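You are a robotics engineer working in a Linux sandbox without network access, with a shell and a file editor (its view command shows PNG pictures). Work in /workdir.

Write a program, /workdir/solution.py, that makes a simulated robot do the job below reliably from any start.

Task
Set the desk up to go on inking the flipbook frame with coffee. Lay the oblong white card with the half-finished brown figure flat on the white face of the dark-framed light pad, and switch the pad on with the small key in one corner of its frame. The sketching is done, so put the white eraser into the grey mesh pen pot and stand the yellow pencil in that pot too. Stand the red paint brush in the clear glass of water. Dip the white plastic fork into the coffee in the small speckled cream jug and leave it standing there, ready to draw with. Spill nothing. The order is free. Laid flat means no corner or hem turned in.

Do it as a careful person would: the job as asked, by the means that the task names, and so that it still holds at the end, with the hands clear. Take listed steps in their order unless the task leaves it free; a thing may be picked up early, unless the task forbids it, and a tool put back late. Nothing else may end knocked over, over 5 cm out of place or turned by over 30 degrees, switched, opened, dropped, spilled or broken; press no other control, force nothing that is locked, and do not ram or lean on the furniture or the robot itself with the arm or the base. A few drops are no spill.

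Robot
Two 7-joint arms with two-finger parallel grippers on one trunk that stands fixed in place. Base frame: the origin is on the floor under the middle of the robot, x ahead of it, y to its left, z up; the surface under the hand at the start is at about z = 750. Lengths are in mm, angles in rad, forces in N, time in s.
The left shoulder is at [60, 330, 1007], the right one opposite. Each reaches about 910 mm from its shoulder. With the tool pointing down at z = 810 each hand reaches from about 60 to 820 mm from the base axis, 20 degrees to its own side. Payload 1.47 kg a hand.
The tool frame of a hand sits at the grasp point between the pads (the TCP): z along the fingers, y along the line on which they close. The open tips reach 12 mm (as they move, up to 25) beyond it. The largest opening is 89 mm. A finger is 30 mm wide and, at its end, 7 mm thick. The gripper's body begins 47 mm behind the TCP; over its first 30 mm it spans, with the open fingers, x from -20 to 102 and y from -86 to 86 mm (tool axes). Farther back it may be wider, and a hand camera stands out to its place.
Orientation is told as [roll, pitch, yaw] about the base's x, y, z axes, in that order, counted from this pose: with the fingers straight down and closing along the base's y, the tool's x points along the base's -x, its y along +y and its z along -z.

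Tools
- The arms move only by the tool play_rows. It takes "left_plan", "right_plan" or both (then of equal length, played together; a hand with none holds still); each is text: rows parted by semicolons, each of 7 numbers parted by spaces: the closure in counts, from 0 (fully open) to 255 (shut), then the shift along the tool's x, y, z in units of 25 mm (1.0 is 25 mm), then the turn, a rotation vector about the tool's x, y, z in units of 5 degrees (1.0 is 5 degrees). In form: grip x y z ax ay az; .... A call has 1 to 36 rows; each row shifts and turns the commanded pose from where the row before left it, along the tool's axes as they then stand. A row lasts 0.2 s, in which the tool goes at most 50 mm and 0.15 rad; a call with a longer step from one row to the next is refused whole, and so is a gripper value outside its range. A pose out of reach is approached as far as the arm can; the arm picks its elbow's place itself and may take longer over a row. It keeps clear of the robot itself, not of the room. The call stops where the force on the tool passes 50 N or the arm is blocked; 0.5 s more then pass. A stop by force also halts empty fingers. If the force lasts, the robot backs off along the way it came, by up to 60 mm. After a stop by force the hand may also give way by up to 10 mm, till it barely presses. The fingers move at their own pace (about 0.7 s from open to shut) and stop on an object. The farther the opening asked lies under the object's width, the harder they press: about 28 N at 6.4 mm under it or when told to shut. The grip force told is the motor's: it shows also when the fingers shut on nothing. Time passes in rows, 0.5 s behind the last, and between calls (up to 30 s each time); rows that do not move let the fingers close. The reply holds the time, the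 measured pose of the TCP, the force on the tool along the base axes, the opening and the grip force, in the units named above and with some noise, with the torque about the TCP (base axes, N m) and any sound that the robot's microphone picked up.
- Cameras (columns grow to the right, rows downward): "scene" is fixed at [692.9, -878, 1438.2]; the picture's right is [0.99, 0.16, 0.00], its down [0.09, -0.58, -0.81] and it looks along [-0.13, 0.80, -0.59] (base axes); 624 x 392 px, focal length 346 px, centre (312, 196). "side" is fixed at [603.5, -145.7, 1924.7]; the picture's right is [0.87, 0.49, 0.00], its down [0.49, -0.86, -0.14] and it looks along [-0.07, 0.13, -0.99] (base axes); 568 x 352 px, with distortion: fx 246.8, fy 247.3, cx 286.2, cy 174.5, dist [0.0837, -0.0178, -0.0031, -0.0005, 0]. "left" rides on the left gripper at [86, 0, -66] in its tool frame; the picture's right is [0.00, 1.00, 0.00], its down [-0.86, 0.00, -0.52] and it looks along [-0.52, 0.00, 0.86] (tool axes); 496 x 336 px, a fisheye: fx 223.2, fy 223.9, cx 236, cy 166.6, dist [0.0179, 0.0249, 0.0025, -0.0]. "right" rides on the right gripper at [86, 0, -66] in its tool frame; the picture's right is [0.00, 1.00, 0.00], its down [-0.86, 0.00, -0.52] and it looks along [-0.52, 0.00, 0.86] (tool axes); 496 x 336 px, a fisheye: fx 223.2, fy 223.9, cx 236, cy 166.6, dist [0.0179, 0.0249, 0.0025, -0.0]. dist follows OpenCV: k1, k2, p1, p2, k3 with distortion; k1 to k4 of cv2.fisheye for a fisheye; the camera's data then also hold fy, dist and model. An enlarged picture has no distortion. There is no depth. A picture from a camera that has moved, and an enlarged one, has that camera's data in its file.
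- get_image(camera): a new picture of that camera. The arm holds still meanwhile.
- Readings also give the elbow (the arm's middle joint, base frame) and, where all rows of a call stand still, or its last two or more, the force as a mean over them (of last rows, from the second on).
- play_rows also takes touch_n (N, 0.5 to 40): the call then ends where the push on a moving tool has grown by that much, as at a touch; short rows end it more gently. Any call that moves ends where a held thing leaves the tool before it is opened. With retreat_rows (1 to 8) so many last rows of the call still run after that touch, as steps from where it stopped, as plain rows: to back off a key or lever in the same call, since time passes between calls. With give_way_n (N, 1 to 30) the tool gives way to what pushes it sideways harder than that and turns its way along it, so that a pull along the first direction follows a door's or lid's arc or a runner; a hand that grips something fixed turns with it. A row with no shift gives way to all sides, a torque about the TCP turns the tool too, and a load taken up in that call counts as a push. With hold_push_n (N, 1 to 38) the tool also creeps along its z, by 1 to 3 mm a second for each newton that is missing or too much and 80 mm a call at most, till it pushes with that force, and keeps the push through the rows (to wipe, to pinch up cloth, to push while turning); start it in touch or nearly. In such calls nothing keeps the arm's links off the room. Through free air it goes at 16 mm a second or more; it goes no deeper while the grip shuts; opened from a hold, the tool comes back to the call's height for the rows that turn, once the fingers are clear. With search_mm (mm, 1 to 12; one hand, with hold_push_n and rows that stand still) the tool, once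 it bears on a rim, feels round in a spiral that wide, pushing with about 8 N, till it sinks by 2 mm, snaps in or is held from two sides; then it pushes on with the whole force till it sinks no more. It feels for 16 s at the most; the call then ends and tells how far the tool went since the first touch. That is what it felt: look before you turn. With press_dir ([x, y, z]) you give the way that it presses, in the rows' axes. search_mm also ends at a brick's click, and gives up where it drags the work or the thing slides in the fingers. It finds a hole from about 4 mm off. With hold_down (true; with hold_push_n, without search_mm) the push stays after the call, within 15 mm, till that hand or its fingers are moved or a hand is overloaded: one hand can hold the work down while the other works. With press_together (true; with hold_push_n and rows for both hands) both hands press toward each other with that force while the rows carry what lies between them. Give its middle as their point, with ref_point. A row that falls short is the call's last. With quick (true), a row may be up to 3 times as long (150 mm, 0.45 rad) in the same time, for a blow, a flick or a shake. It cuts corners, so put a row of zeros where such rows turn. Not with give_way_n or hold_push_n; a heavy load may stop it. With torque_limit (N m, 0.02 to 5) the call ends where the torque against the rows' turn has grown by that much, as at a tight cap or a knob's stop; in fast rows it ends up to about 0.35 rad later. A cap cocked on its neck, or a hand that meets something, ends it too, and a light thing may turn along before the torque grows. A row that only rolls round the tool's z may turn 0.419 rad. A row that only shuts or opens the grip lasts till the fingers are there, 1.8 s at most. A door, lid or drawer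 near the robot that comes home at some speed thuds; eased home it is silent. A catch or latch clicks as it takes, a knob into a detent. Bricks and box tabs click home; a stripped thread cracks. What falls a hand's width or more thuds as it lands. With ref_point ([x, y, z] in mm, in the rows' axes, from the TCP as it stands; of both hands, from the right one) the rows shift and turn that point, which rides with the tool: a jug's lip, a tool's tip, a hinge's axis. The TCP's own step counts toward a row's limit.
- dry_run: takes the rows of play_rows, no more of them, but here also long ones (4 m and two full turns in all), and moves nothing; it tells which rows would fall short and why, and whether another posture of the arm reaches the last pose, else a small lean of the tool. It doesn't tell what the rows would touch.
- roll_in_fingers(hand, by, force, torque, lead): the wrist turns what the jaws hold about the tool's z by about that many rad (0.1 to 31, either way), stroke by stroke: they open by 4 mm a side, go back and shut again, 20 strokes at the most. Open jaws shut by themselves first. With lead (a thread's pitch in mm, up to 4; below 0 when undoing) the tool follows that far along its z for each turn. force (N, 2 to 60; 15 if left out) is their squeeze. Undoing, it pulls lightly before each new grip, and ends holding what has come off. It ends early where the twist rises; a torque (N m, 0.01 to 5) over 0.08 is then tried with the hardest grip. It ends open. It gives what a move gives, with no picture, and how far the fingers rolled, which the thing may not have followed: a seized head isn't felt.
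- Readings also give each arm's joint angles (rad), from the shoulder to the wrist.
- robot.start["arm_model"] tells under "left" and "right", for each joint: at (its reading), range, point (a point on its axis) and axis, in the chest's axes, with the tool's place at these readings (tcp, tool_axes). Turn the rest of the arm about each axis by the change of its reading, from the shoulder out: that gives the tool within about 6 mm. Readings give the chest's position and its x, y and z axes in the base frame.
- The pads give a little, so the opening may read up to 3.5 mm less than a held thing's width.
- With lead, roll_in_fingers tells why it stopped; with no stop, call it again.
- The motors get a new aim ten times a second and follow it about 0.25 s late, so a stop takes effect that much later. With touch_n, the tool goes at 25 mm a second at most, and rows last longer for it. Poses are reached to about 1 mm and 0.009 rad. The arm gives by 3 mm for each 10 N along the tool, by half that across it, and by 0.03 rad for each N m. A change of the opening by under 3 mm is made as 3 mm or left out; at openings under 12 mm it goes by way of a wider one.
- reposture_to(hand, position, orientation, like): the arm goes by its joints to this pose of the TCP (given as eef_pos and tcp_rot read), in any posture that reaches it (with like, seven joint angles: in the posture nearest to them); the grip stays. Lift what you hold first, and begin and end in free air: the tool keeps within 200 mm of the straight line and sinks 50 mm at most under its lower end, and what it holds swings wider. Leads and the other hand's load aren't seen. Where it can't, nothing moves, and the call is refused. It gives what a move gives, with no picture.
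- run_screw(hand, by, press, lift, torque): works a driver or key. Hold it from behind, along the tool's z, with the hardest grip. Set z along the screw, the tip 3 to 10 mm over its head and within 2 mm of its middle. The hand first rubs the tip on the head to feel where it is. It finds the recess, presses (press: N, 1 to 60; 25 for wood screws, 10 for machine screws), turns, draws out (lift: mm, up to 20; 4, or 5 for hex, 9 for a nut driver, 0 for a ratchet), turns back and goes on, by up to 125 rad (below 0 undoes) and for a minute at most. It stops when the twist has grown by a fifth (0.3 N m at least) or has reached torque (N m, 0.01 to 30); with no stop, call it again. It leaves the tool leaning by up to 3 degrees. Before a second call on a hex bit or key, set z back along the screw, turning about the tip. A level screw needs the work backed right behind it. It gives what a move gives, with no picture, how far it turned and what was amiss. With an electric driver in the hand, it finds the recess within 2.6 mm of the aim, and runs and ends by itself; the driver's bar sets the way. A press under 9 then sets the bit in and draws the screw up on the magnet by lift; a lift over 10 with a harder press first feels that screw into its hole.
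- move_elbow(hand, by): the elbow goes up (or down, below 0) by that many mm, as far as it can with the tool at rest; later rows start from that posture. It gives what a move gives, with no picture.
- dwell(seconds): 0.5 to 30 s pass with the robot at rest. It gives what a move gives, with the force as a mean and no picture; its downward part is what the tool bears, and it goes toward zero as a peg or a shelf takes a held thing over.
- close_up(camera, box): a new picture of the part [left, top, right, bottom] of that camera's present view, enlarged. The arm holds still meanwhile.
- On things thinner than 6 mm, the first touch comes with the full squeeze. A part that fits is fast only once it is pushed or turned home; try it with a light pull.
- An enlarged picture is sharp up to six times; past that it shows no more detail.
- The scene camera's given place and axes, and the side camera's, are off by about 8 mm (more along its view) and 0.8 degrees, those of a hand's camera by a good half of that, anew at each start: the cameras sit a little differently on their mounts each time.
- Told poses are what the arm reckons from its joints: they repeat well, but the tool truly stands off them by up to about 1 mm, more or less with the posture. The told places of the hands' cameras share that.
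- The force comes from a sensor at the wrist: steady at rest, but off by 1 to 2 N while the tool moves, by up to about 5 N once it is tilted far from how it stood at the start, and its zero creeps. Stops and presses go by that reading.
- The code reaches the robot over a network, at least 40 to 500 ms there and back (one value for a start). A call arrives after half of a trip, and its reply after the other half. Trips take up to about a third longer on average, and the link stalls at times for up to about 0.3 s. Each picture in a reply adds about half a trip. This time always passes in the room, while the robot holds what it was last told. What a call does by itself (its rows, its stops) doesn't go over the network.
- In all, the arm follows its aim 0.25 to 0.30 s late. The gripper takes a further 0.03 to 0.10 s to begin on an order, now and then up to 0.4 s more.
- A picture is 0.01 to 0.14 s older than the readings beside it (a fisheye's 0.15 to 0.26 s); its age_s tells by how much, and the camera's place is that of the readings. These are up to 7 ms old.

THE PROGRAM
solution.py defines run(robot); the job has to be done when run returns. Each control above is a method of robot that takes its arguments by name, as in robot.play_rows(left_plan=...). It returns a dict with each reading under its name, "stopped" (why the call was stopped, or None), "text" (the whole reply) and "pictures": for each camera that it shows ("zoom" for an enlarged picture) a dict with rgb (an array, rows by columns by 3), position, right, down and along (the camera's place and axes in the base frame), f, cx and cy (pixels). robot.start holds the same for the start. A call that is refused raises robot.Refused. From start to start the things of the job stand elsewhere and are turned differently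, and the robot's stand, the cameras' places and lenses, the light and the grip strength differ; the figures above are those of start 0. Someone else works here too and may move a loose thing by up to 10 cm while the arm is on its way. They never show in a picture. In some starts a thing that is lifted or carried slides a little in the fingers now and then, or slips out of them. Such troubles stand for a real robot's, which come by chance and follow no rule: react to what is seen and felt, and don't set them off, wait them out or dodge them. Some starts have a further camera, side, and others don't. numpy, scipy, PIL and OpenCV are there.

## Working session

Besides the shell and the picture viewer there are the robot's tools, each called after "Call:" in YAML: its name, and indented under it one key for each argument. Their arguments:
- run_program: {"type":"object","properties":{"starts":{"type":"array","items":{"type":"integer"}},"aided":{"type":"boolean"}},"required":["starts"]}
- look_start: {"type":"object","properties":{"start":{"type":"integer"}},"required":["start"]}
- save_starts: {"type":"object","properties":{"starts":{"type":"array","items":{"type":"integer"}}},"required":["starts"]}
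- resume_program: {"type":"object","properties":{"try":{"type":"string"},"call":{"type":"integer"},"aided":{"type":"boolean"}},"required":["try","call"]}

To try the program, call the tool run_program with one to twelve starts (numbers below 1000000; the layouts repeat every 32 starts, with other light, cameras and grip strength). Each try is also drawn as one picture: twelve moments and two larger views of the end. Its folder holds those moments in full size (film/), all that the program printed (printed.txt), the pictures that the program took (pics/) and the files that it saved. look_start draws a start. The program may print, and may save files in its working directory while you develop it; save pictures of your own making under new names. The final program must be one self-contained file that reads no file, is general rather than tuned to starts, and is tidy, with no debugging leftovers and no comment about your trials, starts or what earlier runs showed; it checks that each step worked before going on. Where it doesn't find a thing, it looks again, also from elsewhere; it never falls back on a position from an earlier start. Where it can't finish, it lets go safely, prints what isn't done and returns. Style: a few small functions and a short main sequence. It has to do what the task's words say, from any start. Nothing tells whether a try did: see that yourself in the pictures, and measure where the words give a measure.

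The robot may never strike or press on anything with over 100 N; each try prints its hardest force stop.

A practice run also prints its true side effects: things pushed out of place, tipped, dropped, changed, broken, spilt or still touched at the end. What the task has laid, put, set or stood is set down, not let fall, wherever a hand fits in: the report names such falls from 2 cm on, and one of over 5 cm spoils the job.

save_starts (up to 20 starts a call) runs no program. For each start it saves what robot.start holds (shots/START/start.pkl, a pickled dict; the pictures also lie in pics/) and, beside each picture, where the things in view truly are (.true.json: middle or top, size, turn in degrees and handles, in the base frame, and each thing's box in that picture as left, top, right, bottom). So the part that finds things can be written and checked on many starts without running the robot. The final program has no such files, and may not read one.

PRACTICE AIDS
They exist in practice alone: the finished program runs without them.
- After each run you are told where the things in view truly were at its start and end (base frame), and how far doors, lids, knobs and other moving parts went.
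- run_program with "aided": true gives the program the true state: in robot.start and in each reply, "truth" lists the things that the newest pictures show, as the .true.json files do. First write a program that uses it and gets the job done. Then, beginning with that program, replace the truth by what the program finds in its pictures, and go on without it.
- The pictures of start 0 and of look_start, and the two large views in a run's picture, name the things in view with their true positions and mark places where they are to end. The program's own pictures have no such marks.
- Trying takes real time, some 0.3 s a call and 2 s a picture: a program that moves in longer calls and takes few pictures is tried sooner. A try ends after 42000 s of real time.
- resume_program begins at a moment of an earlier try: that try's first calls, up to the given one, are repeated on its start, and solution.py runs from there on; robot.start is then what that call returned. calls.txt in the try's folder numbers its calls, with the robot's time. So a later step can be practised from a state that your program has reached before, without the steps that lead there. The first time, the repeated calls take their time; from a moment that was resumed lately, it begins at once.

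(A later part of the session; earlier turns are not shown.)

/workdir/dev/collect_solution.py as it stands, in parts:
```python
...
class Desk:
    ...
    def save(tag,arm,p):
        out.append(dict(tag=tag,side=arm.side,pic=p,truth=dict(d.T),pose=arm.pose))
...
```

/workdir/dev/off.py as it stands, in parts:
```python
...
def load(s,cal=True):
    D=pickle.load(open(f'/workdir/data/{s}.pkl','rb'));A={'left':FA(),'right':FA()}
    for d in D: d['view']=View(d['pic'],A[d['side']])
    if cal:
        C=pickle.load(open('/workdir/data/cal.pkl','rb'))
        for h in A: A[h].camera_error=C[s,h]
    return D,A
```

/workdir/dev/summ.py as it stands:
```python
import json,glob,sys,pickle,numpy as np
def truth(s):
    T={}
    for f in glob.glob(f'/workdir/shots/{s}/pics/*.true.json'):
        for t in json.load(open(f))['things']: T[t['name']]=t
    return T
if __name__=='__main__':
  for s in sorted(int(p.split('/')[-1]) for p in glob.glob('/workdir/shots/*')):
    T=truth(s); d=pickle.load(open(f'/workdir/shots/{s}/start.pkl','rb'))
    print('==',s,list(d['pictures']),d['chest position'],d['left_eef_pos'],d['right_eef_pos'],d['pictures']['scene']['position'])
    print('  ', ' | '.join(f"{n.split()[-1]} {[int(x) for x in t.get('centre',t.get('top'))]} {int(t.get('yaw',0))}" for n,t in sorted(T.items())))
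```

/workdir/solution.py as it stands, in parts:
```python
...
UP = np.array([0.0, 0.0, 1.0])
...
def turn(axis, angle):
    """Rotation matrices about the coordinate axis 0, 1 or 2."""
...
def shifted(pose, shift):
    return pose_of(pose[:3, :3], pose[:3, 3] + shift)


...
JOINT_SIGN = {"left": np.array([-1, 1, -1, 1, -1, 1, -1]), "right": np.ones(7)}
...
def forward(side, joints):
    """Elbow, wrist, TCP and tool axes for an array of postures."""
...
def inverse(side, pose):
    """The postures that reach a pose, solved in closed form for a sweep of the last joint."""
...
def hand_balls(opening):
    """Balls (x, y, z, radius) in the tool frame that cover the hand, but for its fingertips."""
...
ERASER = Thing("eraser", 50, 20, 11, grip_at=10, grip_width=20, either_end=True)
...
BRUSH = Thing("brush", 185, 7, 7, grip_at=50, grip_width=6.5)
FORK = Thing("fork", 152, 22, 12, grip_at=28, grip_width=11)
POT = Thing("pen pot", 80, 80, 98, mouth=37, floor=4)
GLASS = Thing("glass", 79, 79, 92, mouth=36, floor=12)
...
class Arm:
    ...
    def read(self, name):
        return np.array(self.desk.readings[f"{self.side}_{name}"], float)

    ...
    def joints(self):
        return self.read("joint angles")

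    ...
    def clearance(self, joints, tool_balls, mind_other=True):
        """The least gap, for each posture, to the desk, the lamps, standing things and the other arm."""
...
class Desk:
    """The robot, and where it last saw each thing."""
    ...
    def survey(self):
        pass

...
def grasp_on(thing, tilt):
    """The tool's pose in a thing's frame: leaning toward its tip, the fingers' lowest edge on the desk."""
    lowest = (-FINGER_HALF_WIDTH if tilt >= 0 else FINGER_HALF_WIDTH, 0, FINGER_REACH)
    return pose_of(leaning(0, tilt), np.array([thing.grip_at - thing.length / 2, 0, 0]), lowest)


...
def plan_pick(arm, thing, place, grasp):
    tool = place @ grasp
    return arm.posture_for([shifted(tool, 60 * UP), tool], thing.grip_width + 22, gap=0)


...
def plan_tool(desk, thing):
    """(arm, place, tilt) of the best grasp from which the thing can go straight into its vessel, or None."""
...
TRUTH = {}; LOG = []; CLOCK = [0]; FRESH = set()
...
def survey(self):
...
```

Call:
run_program:
  starts: [7,10]
  aided: true

```text
start 7: the program ran to its end; ended at 327 s after 203 calls; force stops 0; side effects: pencil yellow on the floor; pencil yellow was dropped, not set down; picture: runs/011_start7/film.png
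truly, at the start (base frame, mm): half-inked card middle [660.0, -20.0, 750.0], its own corners [[612.0, 56.0, 750.0], [612.0, -96.0, 750.0], [708.0, -96.0, 750.0], [708.0, 56.0, 750.0]], 100% lying open; light pad face top [725.0, 220.0, 759.0], turned -90.0 degrees; eraser middle [561.0, -152.0, 755.0], turned 58.0 degrees; pen pot middle [466.0, 322.0, 799.0], turned 20.0 degrees; pencil middle [379.0, -125.0, 754.0], turned -129.0 degrees; paint brush middle [830.0, -317.0, 753.0], turned -166.0 degrees; rinsing glass middle [554.0, -507.0, 796.0], turned -94.0 degrees; stained plastic fork middle [550.0, -349.0, 756.0], turned 174.0 degrees; small coffee jug middle [792.0, -107.0, 790.0], turned 172.0 degrees
truly, at the end (base frame, mm): half-inked card middle [660.0, -20.0, 750.0], its own corners [[612.0, 56.0, 750.0], [612.0, -96.0, 750.0], [708.0, -96.0, 750.0], [708.0, 56.0, 750.0]], 100% lying open; light pad face top [725.0, 220.0, 759.0], turned -90.0 degrees; eraser middle [476.0, 328.0, 771.0], turned 33.0 degrees; pen pot middle [467.0, 322.0, 799.0], turned 19.0 degrees; pencil middle [201.0, 518.0, 4.0], turned -167.0 degrees; paint brush middle [557.0, -487.0, 834.0], turned 89.0 degrees; rinsing glass middle [555.0, -513.0, 796.0], turned -95.0 degrees; stained plastic fork middle [827.0, -109.0, 821.0], turned 5.0 degrees; small coffee jug middle [792.0, -107.0, 790.0], turned 172.0 degrees
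truly, parts that move: lens flap turns from 0 (shut) to 150 (open) degrees: 0 at the start, 0 to 0 on the way, 0 at the end; light pad power key slides from 0 (shut) to 2 (open) mm: -0 at the start, -0 to -0 on the way, -0 at the end; key lamp switch turns from -8 (shut) to 8 (open) degrees: 8 at the start, 8 to 8 on the way, 8 at the end; desk fan speed dial turns from 0 (shut) to 120 (open) degrees: 0 at the start, 0 to 0 on the way, 0 at the end; dial turns from 0 (shut) to 355 (open) degrees: 0 at the start, 0 to 0 on the way, 0 at the end; desk fan vanes turns from 0 (shut) to 180 (open) degrees: 0 at the start, 0 to 0 on the way, 0 at the end
 got
[221s #23] touch 1.4 [-0.5 -0.5  1. ]
[222s #23] eased 1.4 [-0.6 -0.5  0.9]
[224s #23] shut 12.8 28.2 [-0.6 -0.1  0.2]
[227s #24] inhand fork True w 12.8 [-0.  -0.4 -3. ] tilt 0 want 0.1 [809.0, 822.0]
[236s #26] inhand fork True w 12.8 [ 3.7  3.9 -1.2] tilt 85 want 85.7 [851.0, 1004.0]
[246s #26] play_rows STOPPED stopped in row 16 (right hand): the force on the tool changed by as much as was asked; the commanded pose now lies on the row's line, as far along as the tool got
[246s #26] bottom stopped in row 16 (right hand): the force on the tool changed by as much as was asked; the commanded pose now lies on the row's line, as far along as the tool got 3.2 [ 0.  -0.8  0.9]
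[248s #26] leant None [-0.4 -0.4 -0.2]
[250s #27] inhand fork True w 12.8 [ 3.2  3.4 -0.9] tilt 76 want 76.6 [755.0, 906.0]
[260s #28] END {'name': 'stained plastic fork', 'centre': [827.0, -109.0, 821.0], 'size': [152.0, 22.0, 12.0], 'yaw': 5.0, 'tilt': 59, 'foot_top_z': [751.0, 890.0]}
[270s #30] PLAN brush right 55.0
[280s #31] play_rows STOPPED stopped in row 5 (right hand): the force on the tool changed by as much as was asked; the commanded pose now lies on the row's line, as far along as the tool got
[281s #31] play_rows STOPPED stopped in row 4 (right hand): the force on the tool changed by as much as was asked; the commanded pose now lies on the row's line, as far along as the tool got
[281s #31] touch 2.4 [-0.5  0.   1.1]
[282s #31] eased 3.3 [-0.4 -0.4  0.4]
[284s #31] shut 5.2 26.7 [-0.5 -0.3  0.3]
[287s #32] inhand brush True w 5.2 [-0.  -0.8 -2.9] tilt 1 want 0.1 [808.0, 818.0]
[287s #32] REFUSED reposture_to it found no way there; nothing moved
[299s #33] MOVED glass [ 554. -507.] [ 555. -513.] -1.0
[300s #34] inhand brush True w 4.8 [ 3.3  0.7 -1.7] tilt 84 want 83.4 [862.0, 1047.0]
[312s #34] play_rows STOPPED stopped in row 16 (right hand): the force on the tool changed by as much as was asked; the commanded pose now lies on the row's line, as far along as the tool got
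[312s #34] bottom stopped in row 16 (right hand): the force on the tool changed by as much as was asked; the commanded pose now lies on the row's line, as far along as the tool got 3.9 [0.1 0.1 0.4]
[315s #34] leant None [0.1 0.1 0.1]
[316s #35] inhand brush True w 4.8 [ 3.3 -0.8 -0.8] tilt 68 want 68.4 [763.0, 937.0]
[325s #36] END {'name': 'paint brush', 'centre': [557.0, -487.0, 834.0], 'size': [185.0, 7.0, 7.0], 'yaw': 89.0, 'tilt': 51, 'foot_top_z': [760.0, 909.0]}
[327s #36] cpu 5.8 wall 328.6

start 10: the program ran to its end; ended at 251 s after 160 calls; force stops 0; side effects: none; picture: runs/011_start10/film.png
truly, at the start (base frame, mm): half-inked card middle [660.0, -70.0, 750.0], its own corners [[612.0, 6.0, 750.0], [612.0, -146.0, 750.0], [708.0, -146.0, 750.0], [708.0, 6.0, 750.0]], 100% lying open; light pad face top [725.0, 170.0, 759.0], turned -90.0 degrees; eraser middle [370.0, -31.0, 755.0], turned 101.0 degrees; pen pot middle [410.0, 270.0, 799.0], turned 84.0 degrees; pencil middle [448.0, -110.0, 754.0], turned -91.0 degrees; paint brush middle [641.0, -311.0, 753.0], turned 36.0 degrees; rinsing glass middle [552.0, -467.0, 796.0], turned -172.0 degrees; stained plastic fork middle [396.0, -290.0, 755.0], turned -179.0 degrees; small coffee jug middle [808.0, -47.0, 790.0], turned 25.0 degrees
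truly, at the end (base frame, mm): half-inked card middle [660.0, -70.0, 750.0], its own corners [[612.0, 6.0, 750.0], [612.0, -146.0, 750.0], [708.0, -146.0, 750.0], [708.0, 6.0, 750.0]], 100% lying open; light pad face top [725.0, 170.0, 759.0], turned -90.0 degrees; light pad power key middle [803.0, 67.0, 759.0], slid to -0.0 (shut 0.0, open 2.0); eraser middle [370.0, -31.0, 755.0], turned 101.0 degrees; pen pot middle [413.0, 270.0, 799.0], turned 84.0 degrees; pencil middle [429.0, 273.0, 825.0], turned 28.0 degrees; paint brush middle [578.0, -464.0, 834.0], turned 3.0 degrees; rinsing glass middle [552.0, -467.0, 796.0], turned -172.0 degrees; stained plastic fork middle [814.0, -54.0, 822.0], turned -3.0 degrees; small coffee jug middle [808.0, -47.0, 790.0], turned 25.0 degrees
truly, parts that move: lens flap turns from 0 (shut) to 150 (open) degrees: 0 at the start, 0 to 0 on the way, 0 at the end; camera power dial turns from 0 (shut) to 60 (open) degrees: 0 at the start, 0 to 0 on the way, 0 at the end; camera carriage slides from -160 (shut) to 40 (open) mm: -0.1 at the start, -0.1 to -0.1 on the way, -0.1 at the end; light pad power key slides from 0 (shut) to 2 (open) mm: -0 at the start, -0 to -0 on the way, -0 at the end; green clip tab turns from 0 (shut) to 32 (open) degrees: -0 at the start, -0 to -0 on the way, -0 at the end; key lamp switch turns from -8 (shut) to 8 (open) degrees: 8 at the start, 8 to 8 on the way, 8 at the end
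e': [429.0, 273.0, 825.0], 'size': [175.0, 8.0, 7.0], 'yaw': 28.0, 'tilt': 65, 'foot_top_z': [751.0, 900.0]}
[135s #19] PLAN fork left 25.0
[147s #20] play_rows STOPPED stopped in row 9 (left hand): the force on the tool changed by as much as was asked; the commanded pose now lies on the row's line, as far along as the tool got
[147s #20] touch -1.1 [0.1 0.2 0.8]
[148s #20] eased -1.0 [0.  0.3 0.5]
[149s #20] shut 12.4 24.1 [-0.1 -0.1  0.6]
[152s #21] inhand fork True w 12.4 [ 0.3 -0.6 -0.5] tilt 1 want 0.2 [808.0, 822.0]
[162s #23] inhand fork True w 12.4 [-1.6 -0.1 -0.9] tilt 86 want 86.1 [855.0, 1008.0]
[172s #23] play_rows STOPPED stopped in row 21 (left hand): the force on the tool changed by as much as was asked; the commanded pose now lies on the row's line, as far along as the tool got
[172s #23] bottom stopped in row 21 (left hand): the force on the tool changed by as much as was asked; the commanded pose now lies on the row's line, as far along as the tool got -0.6 [0.7 0.2 1.1]
[175s #23] leant None [ 0.3 -0.1  0.2]
[176s #24] inhand fork True w 12.4 [-1.6  0.1 -1.5] tilt 76 want 76.6 [755.0, 906.0]
[184s #25] END {'name': 'stained plastic fork', 'centre': [814.0, -54.0, 822.0], 'size': [152.0, 22.0, 12.0], 'yaw': -3.0, 'tilt': 61, 'foot_top_z': [753.0, 891.0]}
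[198s #27] PLAN brush right 10.0
[210s #28] play_rows STOPPED stopped in row 8 (right hand): the force on the tool changed by as much as was asked; the commanded pose now lies on the row's line, as far along as the tool got
[210s #28] touch -0.0 [0.2 0.  0.9]
[210s #28] eased -0.0 [0.1 0.  0.8]
[212s #28] shut 5.2 22.8 [0.2 0.1 0.6]
[215s #29] inhand brush True w 5.2 [ 0.2 -0.  -1.3] tilt 1 want 0.1 [807.0, 818.0]
[222s #31] inhand brush True w 5.2 [-0.1  0.  -1.2] tilt 82 want 83.3 [867.0, 1052.0]
[233s #31] play_rows STOPPED stopped in row 21 (right hand): the force on the tool changed by as much as was asked; the commanded pose now lies on the row's line, as far along as the tool got
[233s #31] bottom stopped in row 21 (right hand): the force on the tool changed by as much as was asked; the commanded pose now lies on the row's line, as far along as the tool got -1.1 [ 0.2 -0.5  1.8]
[236s #31] leant None [ 0.  -0.2  0.9]
[237s #32] inhand brush True w 5.2 [-0.1 -0.3 -1.1] tilt 67 want 68.2 [762.0, 935.0]
[249s #33] END {'name': 'paint brush', 'centre': [578.0, -464.0, 834.0], 'size': [185.0, 7.0, 7.0], 'yaw': 3.0, 'tilt': 51, 'foot_top_z': [760.0, 909.0]}
[251s #33] cpu 3.4 wall 259.8
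```

```bash
cd /workdir; grep -v "changed by as much" runs/011_start7/printed.txt | cut -c1-220 | head -50; echo; grep -v "changed by as much" runs/011_start10/printed.txt | cut -c1-220 | head -24
```

```text
[13s #2] PLAN eraser left 60.0
[25s #3] touch -0.7 [ 0.2 -1.1  1.4]
[26s #3] eased -0.7 [ 0.  -1.1  1.2]
[27s #3] shut 18.5 28.5 [ 0.6 -1.4  1.5]
[31s #4] inhand eraser True w 18.5 [-0.9  0.7  0.4] tilt 0 want 0.1 [809.0, 820.0]
[39s #6] inhand eraser True w 18.5 [-0.4 -0.3 -0.9] tilt 61 want 60.0 [874.0, 923.0]
[53s #7] inhand eraser True w 18.5 [-0.8  0.1 -0.8] tilt 61 want 60.0 [762.0, 811.0]
[64s #8] END {'name': 'eraser', 'centre': [476.0, 328.0, 771.0], 'size': [50.0, 20.0, 11.0], 'yaw': 33.0, 'tilt': 28, 'foot_top_z': [754.0, 787.0]}
[75s #10] PLAN pencil left 55.0
[94s #11] touch -0.1 [-0.1 -0.8  1. ]
[95s #11] eased -0.1 [-0.2 -0.9  0.7]
[97s #11] shut 8.0 27.6 [-0.1 -0.9  0.7]
[100s #12] inhand pencil True w 8.0 [ 1.3  0.4 -0.5] tilt 0 want 0.3 [809.0, 816.0]
[106s #12] reposture_to heard: thud, thud
[106s #12] reposture_to STOPPED stopped (left hand): the held thing left the tool; the commanded pose is now the measured one
[106s #12] FAILED pencil stopped (left hand): the held thing left the tool; the commanded pose is now the measured one
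[124s #14] MOVED pencil [ 379. -125.] [423. 178.] -87.0
[124s #14] PLAN pencil left 55.0
[147s #15] touch 0.1 [-0.7  0.2  1.2]
[148s #15] eased 0.2 [-0.6  0.3  1. ]
[150s #15] shut 8.0 28.3 [-0.2  0.2  0.8]
[153s #16] inhand pencil True w 8.0 [ 0.9 -0.7 -0.7] tilt 120 want 0.4 [808.0, 819.0]
[153s #16] REFUSED reposture_to it found no way there; nothing moved
[156s #16] REFUSED reposture_to it found no way there; nothing moved
[157s #16] reposture_to heard: thud
[157s #16] reposture_to STOPPED stopped (left hand): the held thing left the tool; the commanded pose is now the measured one
[157s #16] FAILED pencil stopped (left hand): the held thing left the tool; the commanded pose is now the measured one
[159s #16] play_rows heard: thud
[172s #18] MOVED pencil [423. 178.] [201. 518.] 49.0
[172s #18] PLAN pencil left 55.0
[188s #19] touch -4.0 [ 0.2 -0.7  0.6]
[189s #19] eased -2.8 [ 0.1 -0.4  0.6]
[190s #19] shut 0.0 21.7 [ 0.1 -0.4  0.2]
[194s #20] inhand pencil True w 0.0 [  -1.9   -0.8 -806.1] tilt 180 want 0.1 [0.0, 7.0]
[194s #20] FAILED pencil the pencil is not in the fingers
[212s #22] PLAN fork right 40.0
[221s #23] touch 1.4 [-0.5 -0.5  1. ]
[222s #23] eased 1.4 [-0.6 -0.5  0.9]
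[224s #23] shut 12.8 28.2 [-0.6 -0.1  0.2]
[227s #24] inhand fork True w 12.8 [-0.  -0.4 -3. ] tilt 0 want 0.1 [809.0, 822.0]
[236s #26] inhand fork True w 12.8 [ 3.7  3.9 -1.2] tilt 85 want 85.7 [851.0, 1004.0]
[248s #26] leant None [-0.4 -0.4 -0.2]
[250s #27] inhand fork True w 12.8 [ 3.2  3.4 -0.9] tilt 76 want 76.6 [755.0, 906.0]
[260s #28] END {'name': 'stained plastic fork', 'centre': [827.0, -109.0, 821.0], 'size': [152.0, 22.0, 12.0], 'yaw': 5.0, 'tilt': 59, 'foot_top_z': [751.0, 890.0]}
[270s #30] PLAN brush right 55.0
[281s #31] touch 2.4 [-0.5  0.   1.1]
[282s #31] eased 3.3 [-0.4 -0.4  0.4]
[284s #31] shut 5.2 26.7 [-0.5 -0.3  0.3]
[287s #32] inhand brush True w 5.2 [-0.  -0.8 -2.9] tilt 1 want 0.1 [808.0, 818.0]
[287s #32] REFUSED reposture_to it found no way there; nothing moved

[12s #2] PLAN eraser left 60.0
[18s #3] play_rows STOPPED stopped in row 3 (left hand): the arm was blocked (forearm on something outside); the commanded pose is now the measured one
[18s #3] FAILED eraser stopped in row 3 (left hand): the arm was blocked (forearm on something outside); the commanded pose is now the measured one
[30s #5] PLAN eraser left 60.0
[36s #6] play_rows STOPPED stopped in row 3 (left hand): the arm was blocked (forearm on something outside); the commanded pose is now the measured one
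[36s #6] FAILED eraser stopped in row 3 (left hand): the arm was blocked (forearm on something outside); the commanded pose is now the measured one
[44s #7] MOVED pen pot [410. 270.] [413. 270.] 0.0
[48s #8] PLAN eraser left 60.0
[53s #9] play_rows STOPPED stopped in row 3 (left hand): the arm was blocked (forearm on something outside); the commanded pose is now the measured one
[53s #9] FAILED eraser stopped in row 3 (left hand): the arm was blocked (forearm on something outside); the commanded pose is now the measured one
[66s #11] PLAN pencil right 55.0
[81s #12] touch -0.1 [-0.3 -0.8  1.2]
[82s #12] eased -0.1 [-0.3 -0.7  1.2]
[83s #12] shut 8.0 23.9 [-0.8 -0.8  3.1]
[86s #13] inhand pencil True w 8.0 [ 0.8  0.6 -0.8] tilt 0 want 0.1 [809.0, 817.0]
[95s #15] inhand pencil True w 8.0 [ 0.2  1.1 -0.6] tilt 84 want 84.1 [872.0, 1047.0]
[111s #16] inhand pencil True w 8.0 [-0.2  0.8 -0.8] tilt 75 want 75.0 [753.0, 924.0]
[126s #17] END {'name': 'pencil', 'centre': [429.0, 273.0, 825.0], 'size': [175.0, 8.0, 7.0], 'yaw': 28.0, 'tilt': 65, 'foot_top_z': [751.0, 900.0]}
[135s #19] PLAN fork left 25.0
[147s #20] touch -1.1 [0.1 0.2 0.8]
[148s #20] eased -1.0 [0.  0.3 0.5]
[149s #20] shut 12.4 24.1 [-0.1 -0.1  0.6]
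[152s #21] inhand fork True w 12.4 [ 0.3 -0.6 -0.5] tilt 1 want 0.2 [808.0, 822.0]
[162s #23] inhand fork True w 12.4 [-1.6 -0.1 -0.9] tilt 86 want 86.1 [855.0, 1008.0]
```

View /workdir/runs/011_start7/film.png

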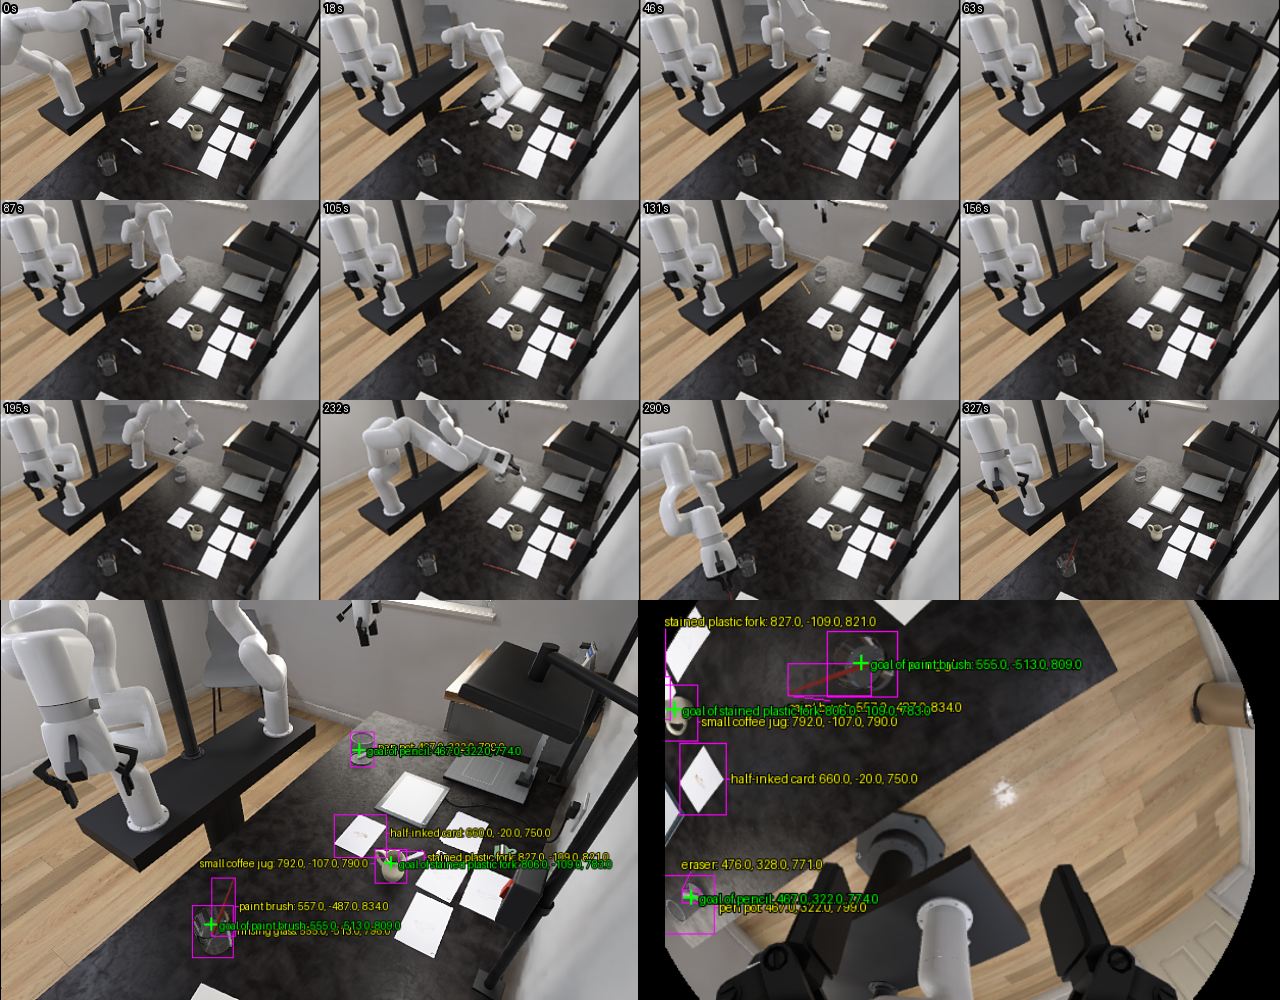

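```bash
cd /workdir; cat > dev/t1.py <<'E'
exec(open('/workdir/solution.py').read())
import sys; sys.path.insert(0,'/workdir/dev')
from summ import truth
class R: pass
for s,th,v in ((10,ERASER,POT),(7,BRUSH,GLASS),(7,FORK,GLASS),(7,ERASER,POT)):
    r=R(); r.start=pickle.load(open(f'/workdir/shots/{s}/start.pkl','rb')); TRUTH.clear(); TRUTH.update(truth(s))
    d=Desk(r); d.survey()
    arm,place,tilt=plan_tool(d,th); g=grasp_on(th,tilt); q=plan_pick(arm,th,place,g)[1]
    for h in (60,40,0):
        o=inverse(arm.side,shifted(place@g,h*UP)); q=o[np.linalg.norm(o-q,axis=1).argmin()]
        qq=q*JOINT_SIGN[arm.side]; fore=turn(2,qq[0])@turn(1,qq[1])@turn(2,qq[2])@turn(1,qq[3])@turn(2,qq[4])
        e,w,t,a=forward(arm.side,q); ang=np.linspace(0,6.28,60)
        rim=d.places[v][:3,3]+np.stack([40*np.cos(ang),40*np.sin(ang),0*ang+v.height],1)
        loc=(rim-w)@fore; k=np.hypot(np.hypot(loc[:,0],loc[:,1]),np.maximum(loc[:,2],0)).argmin()
        print(s,th.name,h,q,'wrist',w,'rim in link5',loc[k],arm.clearance(q[None],hand_balls(40),False))
E
python dev/t1.py; python - <<'E'
from PIL import Image
import glob
f=sorted(glob.glob('/workdir/runs/011_start7/film/*'));print(f)
im=[Image.open(f[i]).convert('RGB') for i in (1,9)]
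print(im[0].size)
W=Image.new('RGB',(1600,600))
for k,i in enumerate(im):
    w,h=i.size; W.paste(i.crop((0,0,int(w*.75),int(w*.75*.75))).resize((800,600),Image.LANCZOS),(800*k,0))
W.save('/workdir/view/a.png')
E
```

```text
10 eraser 60 [ 1.5  0.1 -0.9  2.6  2.1  0.9 -2.7] wrist [ 295.1  167.7 1017. ] rim in link5 [-107.9   -3.3  172.9] [64.]
10 eraser 40 [ 1.5  0.2 -0.9  2.6  2.1  0.9 -2.7] wrist [297.1 167.6 997.9] rim in link5 [-91.3 -14.7 163. ] [59.5]
10 eraser 0 [ 1.4  0.4 -0.8  2.6  2.2  1.1 -2.7] wrist [299.2 167.5 958.7] rim in link5 [-61.5 -35.1 139.9] [19.5]
7 brush 60 [ 0.1  0.7 -0.1  1.6  2.2  0.3 -2.2] wrist [ 592.8 -314.6 1016.7] rim in link5 [-204.3  -55.5  100.6] [80.6]
7 brush 40 [ 0.1  0.8 -0.1  1.6  2.2  0.3 -2.3] wrist [ 595.4 -317.   999.6] rim in link5 [-197.6  -34.5   92.1] [60.6]
7 brush 0 [ 0.1  0.8 -0.1  1.6  2.3  0.3 -2.4] wrist [ 599.3 -320.9  963.5] rim in link5 [-179.9    0.5   73.4] [20.6]
7 fork 60 [ 1.5  0.2 -1.3  2.5  2.6  0.1 -2.3] wrist [ 385.5 -276.1 1061.4] rim in link5 [-125.7  114.6  282.2] [82.8]
7 fork 40 [ 1.4  0.3 -1.2  2.5  2.6  0.1 -2.3] wrist [ 383.2 -272.9 1039.2] rim in link5 [-103.7  120.2  275.9] [62.8]
7 fork 0 [ 1.2  0.5 -1.1  2.5  2.7  0.3 -2.2] wrist [ 380.8 -269.8  996.9] rim in link5 [-64.  136.7 256.1] [22.8]
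7 eraser 60 [ 0.4  1.1  0.1  1.   0.9  1.4 -2.1] wrist [623.4  74.4 989.9] rim in link5 [  10.4  263.  -126.3] [79.5]
7 eraser 40 [ 0.4  1.1  0.1  1.   1.   1.4 -2.1] wrist [623.8  72.9 971.6] rim in link5 [   0.2  253.8 -129. ] [59.5]
7 eraser 0 [ 0.4  1.2  0.1  0.9  1.   1.3 -2.1] wrist [624.2  71.5 933.2] rim in link5 [ -13.4  230.2 -143.7] [19.5]
['/workdir/runs/011_start7/film/00_0s.png', '/workdir/runs/011_start7/film/01_18s.png', '/workdir/runs/011_start7/film/02_46s.png', '/workdir/runs/011_start7/film/03_63s.png', '/workdir/runs/011_start7/film/04_87s.png', '/workdir/runs/011_start7/film/05_105s.png', '/workdir/runs/011_start7/film/06_131s.png', '/workdir/runs/011_start7/film/07_156s.png', '/workdir/runs/011_start7/film/08_195s.png', '/workdir/runs/011_start7/film/09_232s.png', '/workdir/runs/011_start7/film/10_290s.png', '/workdir/runs/011_start7/film/11_327s.png']
(640, 400)
```

View /workdir/view/a.png

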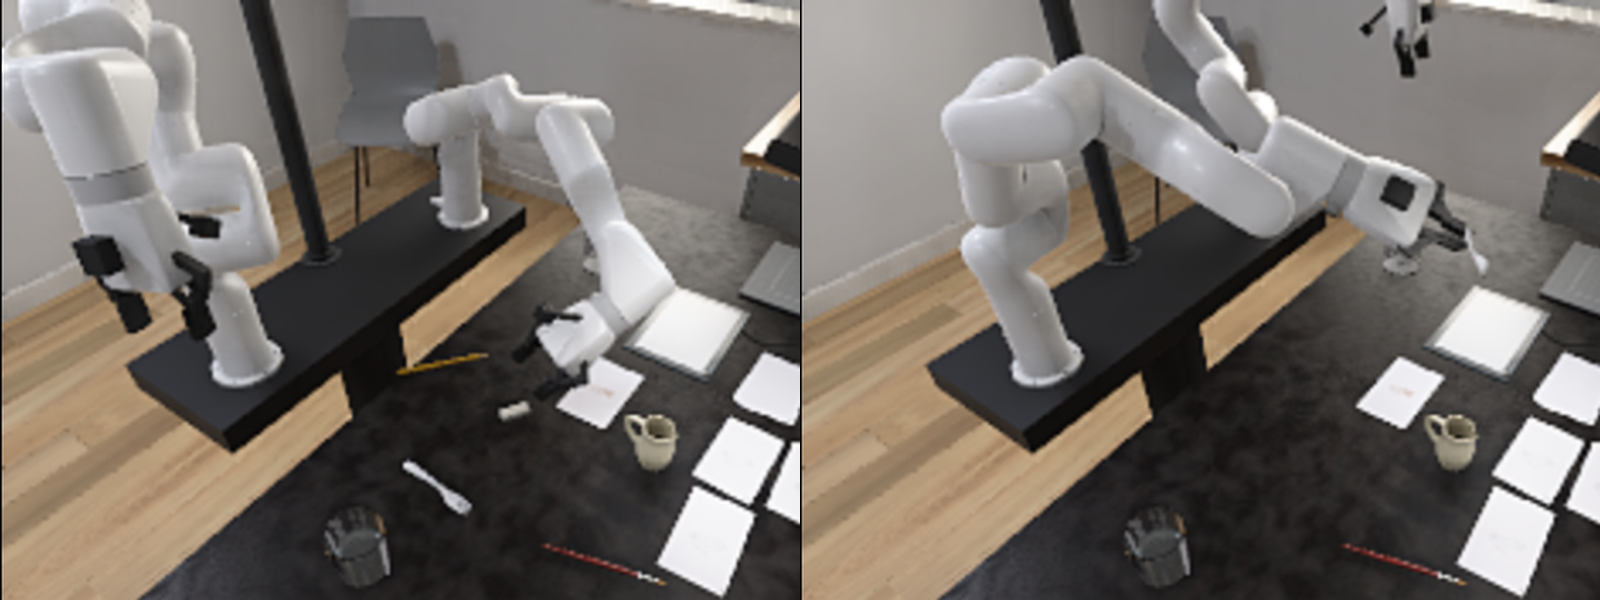

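```bash
cd /workdir; ls runs/011_start10/film; sed -n 1,22p runs/011_start10/calls.txt | tr '\n' ';'; cp solution.py dev/keep.py; cat >> solution.py <<'E'
def run(robot):
    d=Desk(robot);a=d.arms[0]
    print(a.joints.tolist(),a.pose,a.read('elbow'),forward('left',a.joints)[1])
    for c in ('scene','side'): robot.get_image(camera=c)
E
```

```text
00_0s.png
01_18s.png
02_35s.png
03_52s.png
04_70s.png
05_86s.png
06_103s.png
07_124s.png
08_147s.png
09_177s.png
10_214s.png
11_251s.png
1 3.0 s reposture_to;2 6.6 s reposture_to;3 7.8 s dwell;4 8.0 s close_up;5 10.4 s reposture_to;6 11.6 s dwell;7 11.8 s close_up;8 15.4 s reposture_to;9 16.6 s dwell;10 16.7 s get_image;11 17.9 s play_rows;12 19.0 s play_rows;13 20.3 s play_rows;14 21.6 s play_rows;15 24.7 s reposture_to;16 25.9 s dwell;17 26.1 s close_up;18 28.6 s reposture_to;19 29.8 s dwell;20 29.9 s close_up;21 33.6 s reposture_to;22 34.7 s dwell;
```

```bash
cd /workdir; tail -6 solution.py; ls src dev runs | head -60
```

```text
    desk.look(arm); t = TRUTH[NAMES[thing.name]]; want = arm.pose @ np.linalg.inv(grasp)
    note('inhand', thing.name, NAMES[thing.name] in FRESH, 'w', arm.read('grip_width'), apply(np.linalg.inv(want), t['centre']) - [0, 0, thing.height / 2], 'tilt', t['tilt'], 'want', np.arccos(want[2, 2]) / DEG, t['foot_top_z'])
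def run(robot):
    d=Desk(robot);a=d.arms[0]
    print(a.joints.tolist(),a.pose,a.read('elbow'),forward('left',a.joints)[1])
    for c in ('scene','side'): robot.get_image(camera=c)
dev:
aid.py
build.sh
collect_solution.py
keep.py
kin.py
kin0.py
lib0.py
log.py
mont.py
off.py
ortho.py
summ.py
t1.py
t_cal.py
t_cal2.py
t_plan.py
v1.py

runs:
002_start0
003_start0
004_start1
005_start4
006_start4
007_start4
008_start14
009_start13
009_start14
009_start2
009_start4
010_start11
010_start12
010_start3
010_start5
010_start6
010_start7
010_start8
010_start9
011_start10
011_start7

src:
10_base.py
15_things.py
20_view.py
40_arm.py
50_desk.py
60_tools.py
90_main.py
```

Call:
resume_program:
  try: "011_start10"
  call: 11
  aided: true

```text
start 10: the program ran to its end; ended at 18 s after 2 calls; force stops 0; side effects: pen pot is still touched; picture: runs/012_start10/film.png
truly, at the start (base frame, mm): half-inked card middle [660.0, -70.0, 750.0], its own corners [[612.0, 6.0, 750.0], [612.0, -146.0, 750.0], [708.0, -146.0, 750.0], [708.0, 6.0, 750.0]], 100% lying open; light pad face top [725.0, 170.0, 759.0], turned -90.0 degrees; eraser middle [370.0, -31.0, 755.0], turned 101.0 degrees; pen pot middle [410.0, 270.0, 799.0], turned 84.0 degrees; pencil middle [448.0, -110.0, 754.0], turned -91.0 degrees; paint brush middle [641.0, -311.0, 753.0], turned 36.0 degrees; rinsing glass middle [552.0, -467.0, 796.0], turned -172.0 degrees; stained plastic fork middle [396.0, -290.0, 755.0], turned -179.0 degrees; small coffee jug middle [808.0, -47.0, 790.0], turned 25.0 degrees
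truly, at the end (base frame, mm): half-inked card middle [660.0, -70.0, 750.0], its own corners [[612.0, 6.0, 750.0], [612.0, -146.0, 750.0], [708.0, -146.0, 750.0], [708.0, 6.0, 750.0]], 100% lying open; light pad face top [725.0, 170.0, 759.0], turned -90.0 degrees; eraser middle [370.0, -31.0, 755.0], turned 101.0 degrees; pen pot middle [410.0, 270.0, 799.0], turned 84.0 degrees; pencil middle [448.0, -110.0, 754.0], turned -91.0 degrees; paint brush middle [641.0, -311.0, 753.0], turned 36.0 degrees; rinsing glass middle [552.0, -467.0, 796.0], turned -172.0 degrees; stained plastic fork middle [396.0, -290.0, 755.0], turned -179.0 degrees; small coffee jug middle [808.0, -47.0, 790.0], turned 25.0 degrees; light pad middle [725.0, 170.0, 754.0], turned -90.0 degrees
[0.075, 0.553, 0.239, 2.63, -1.04, -0.956, -0.101] [[  0.1  -1.    0.2 365.1]
 [ -0.5  -0.2  -0.9  -2.5]
 [  0.9   0.   -0.5 830.7]
 [  0.    0.    0.    1. ]] [ 256.   302.9 1229.9] [309.  243.  887.6]
```

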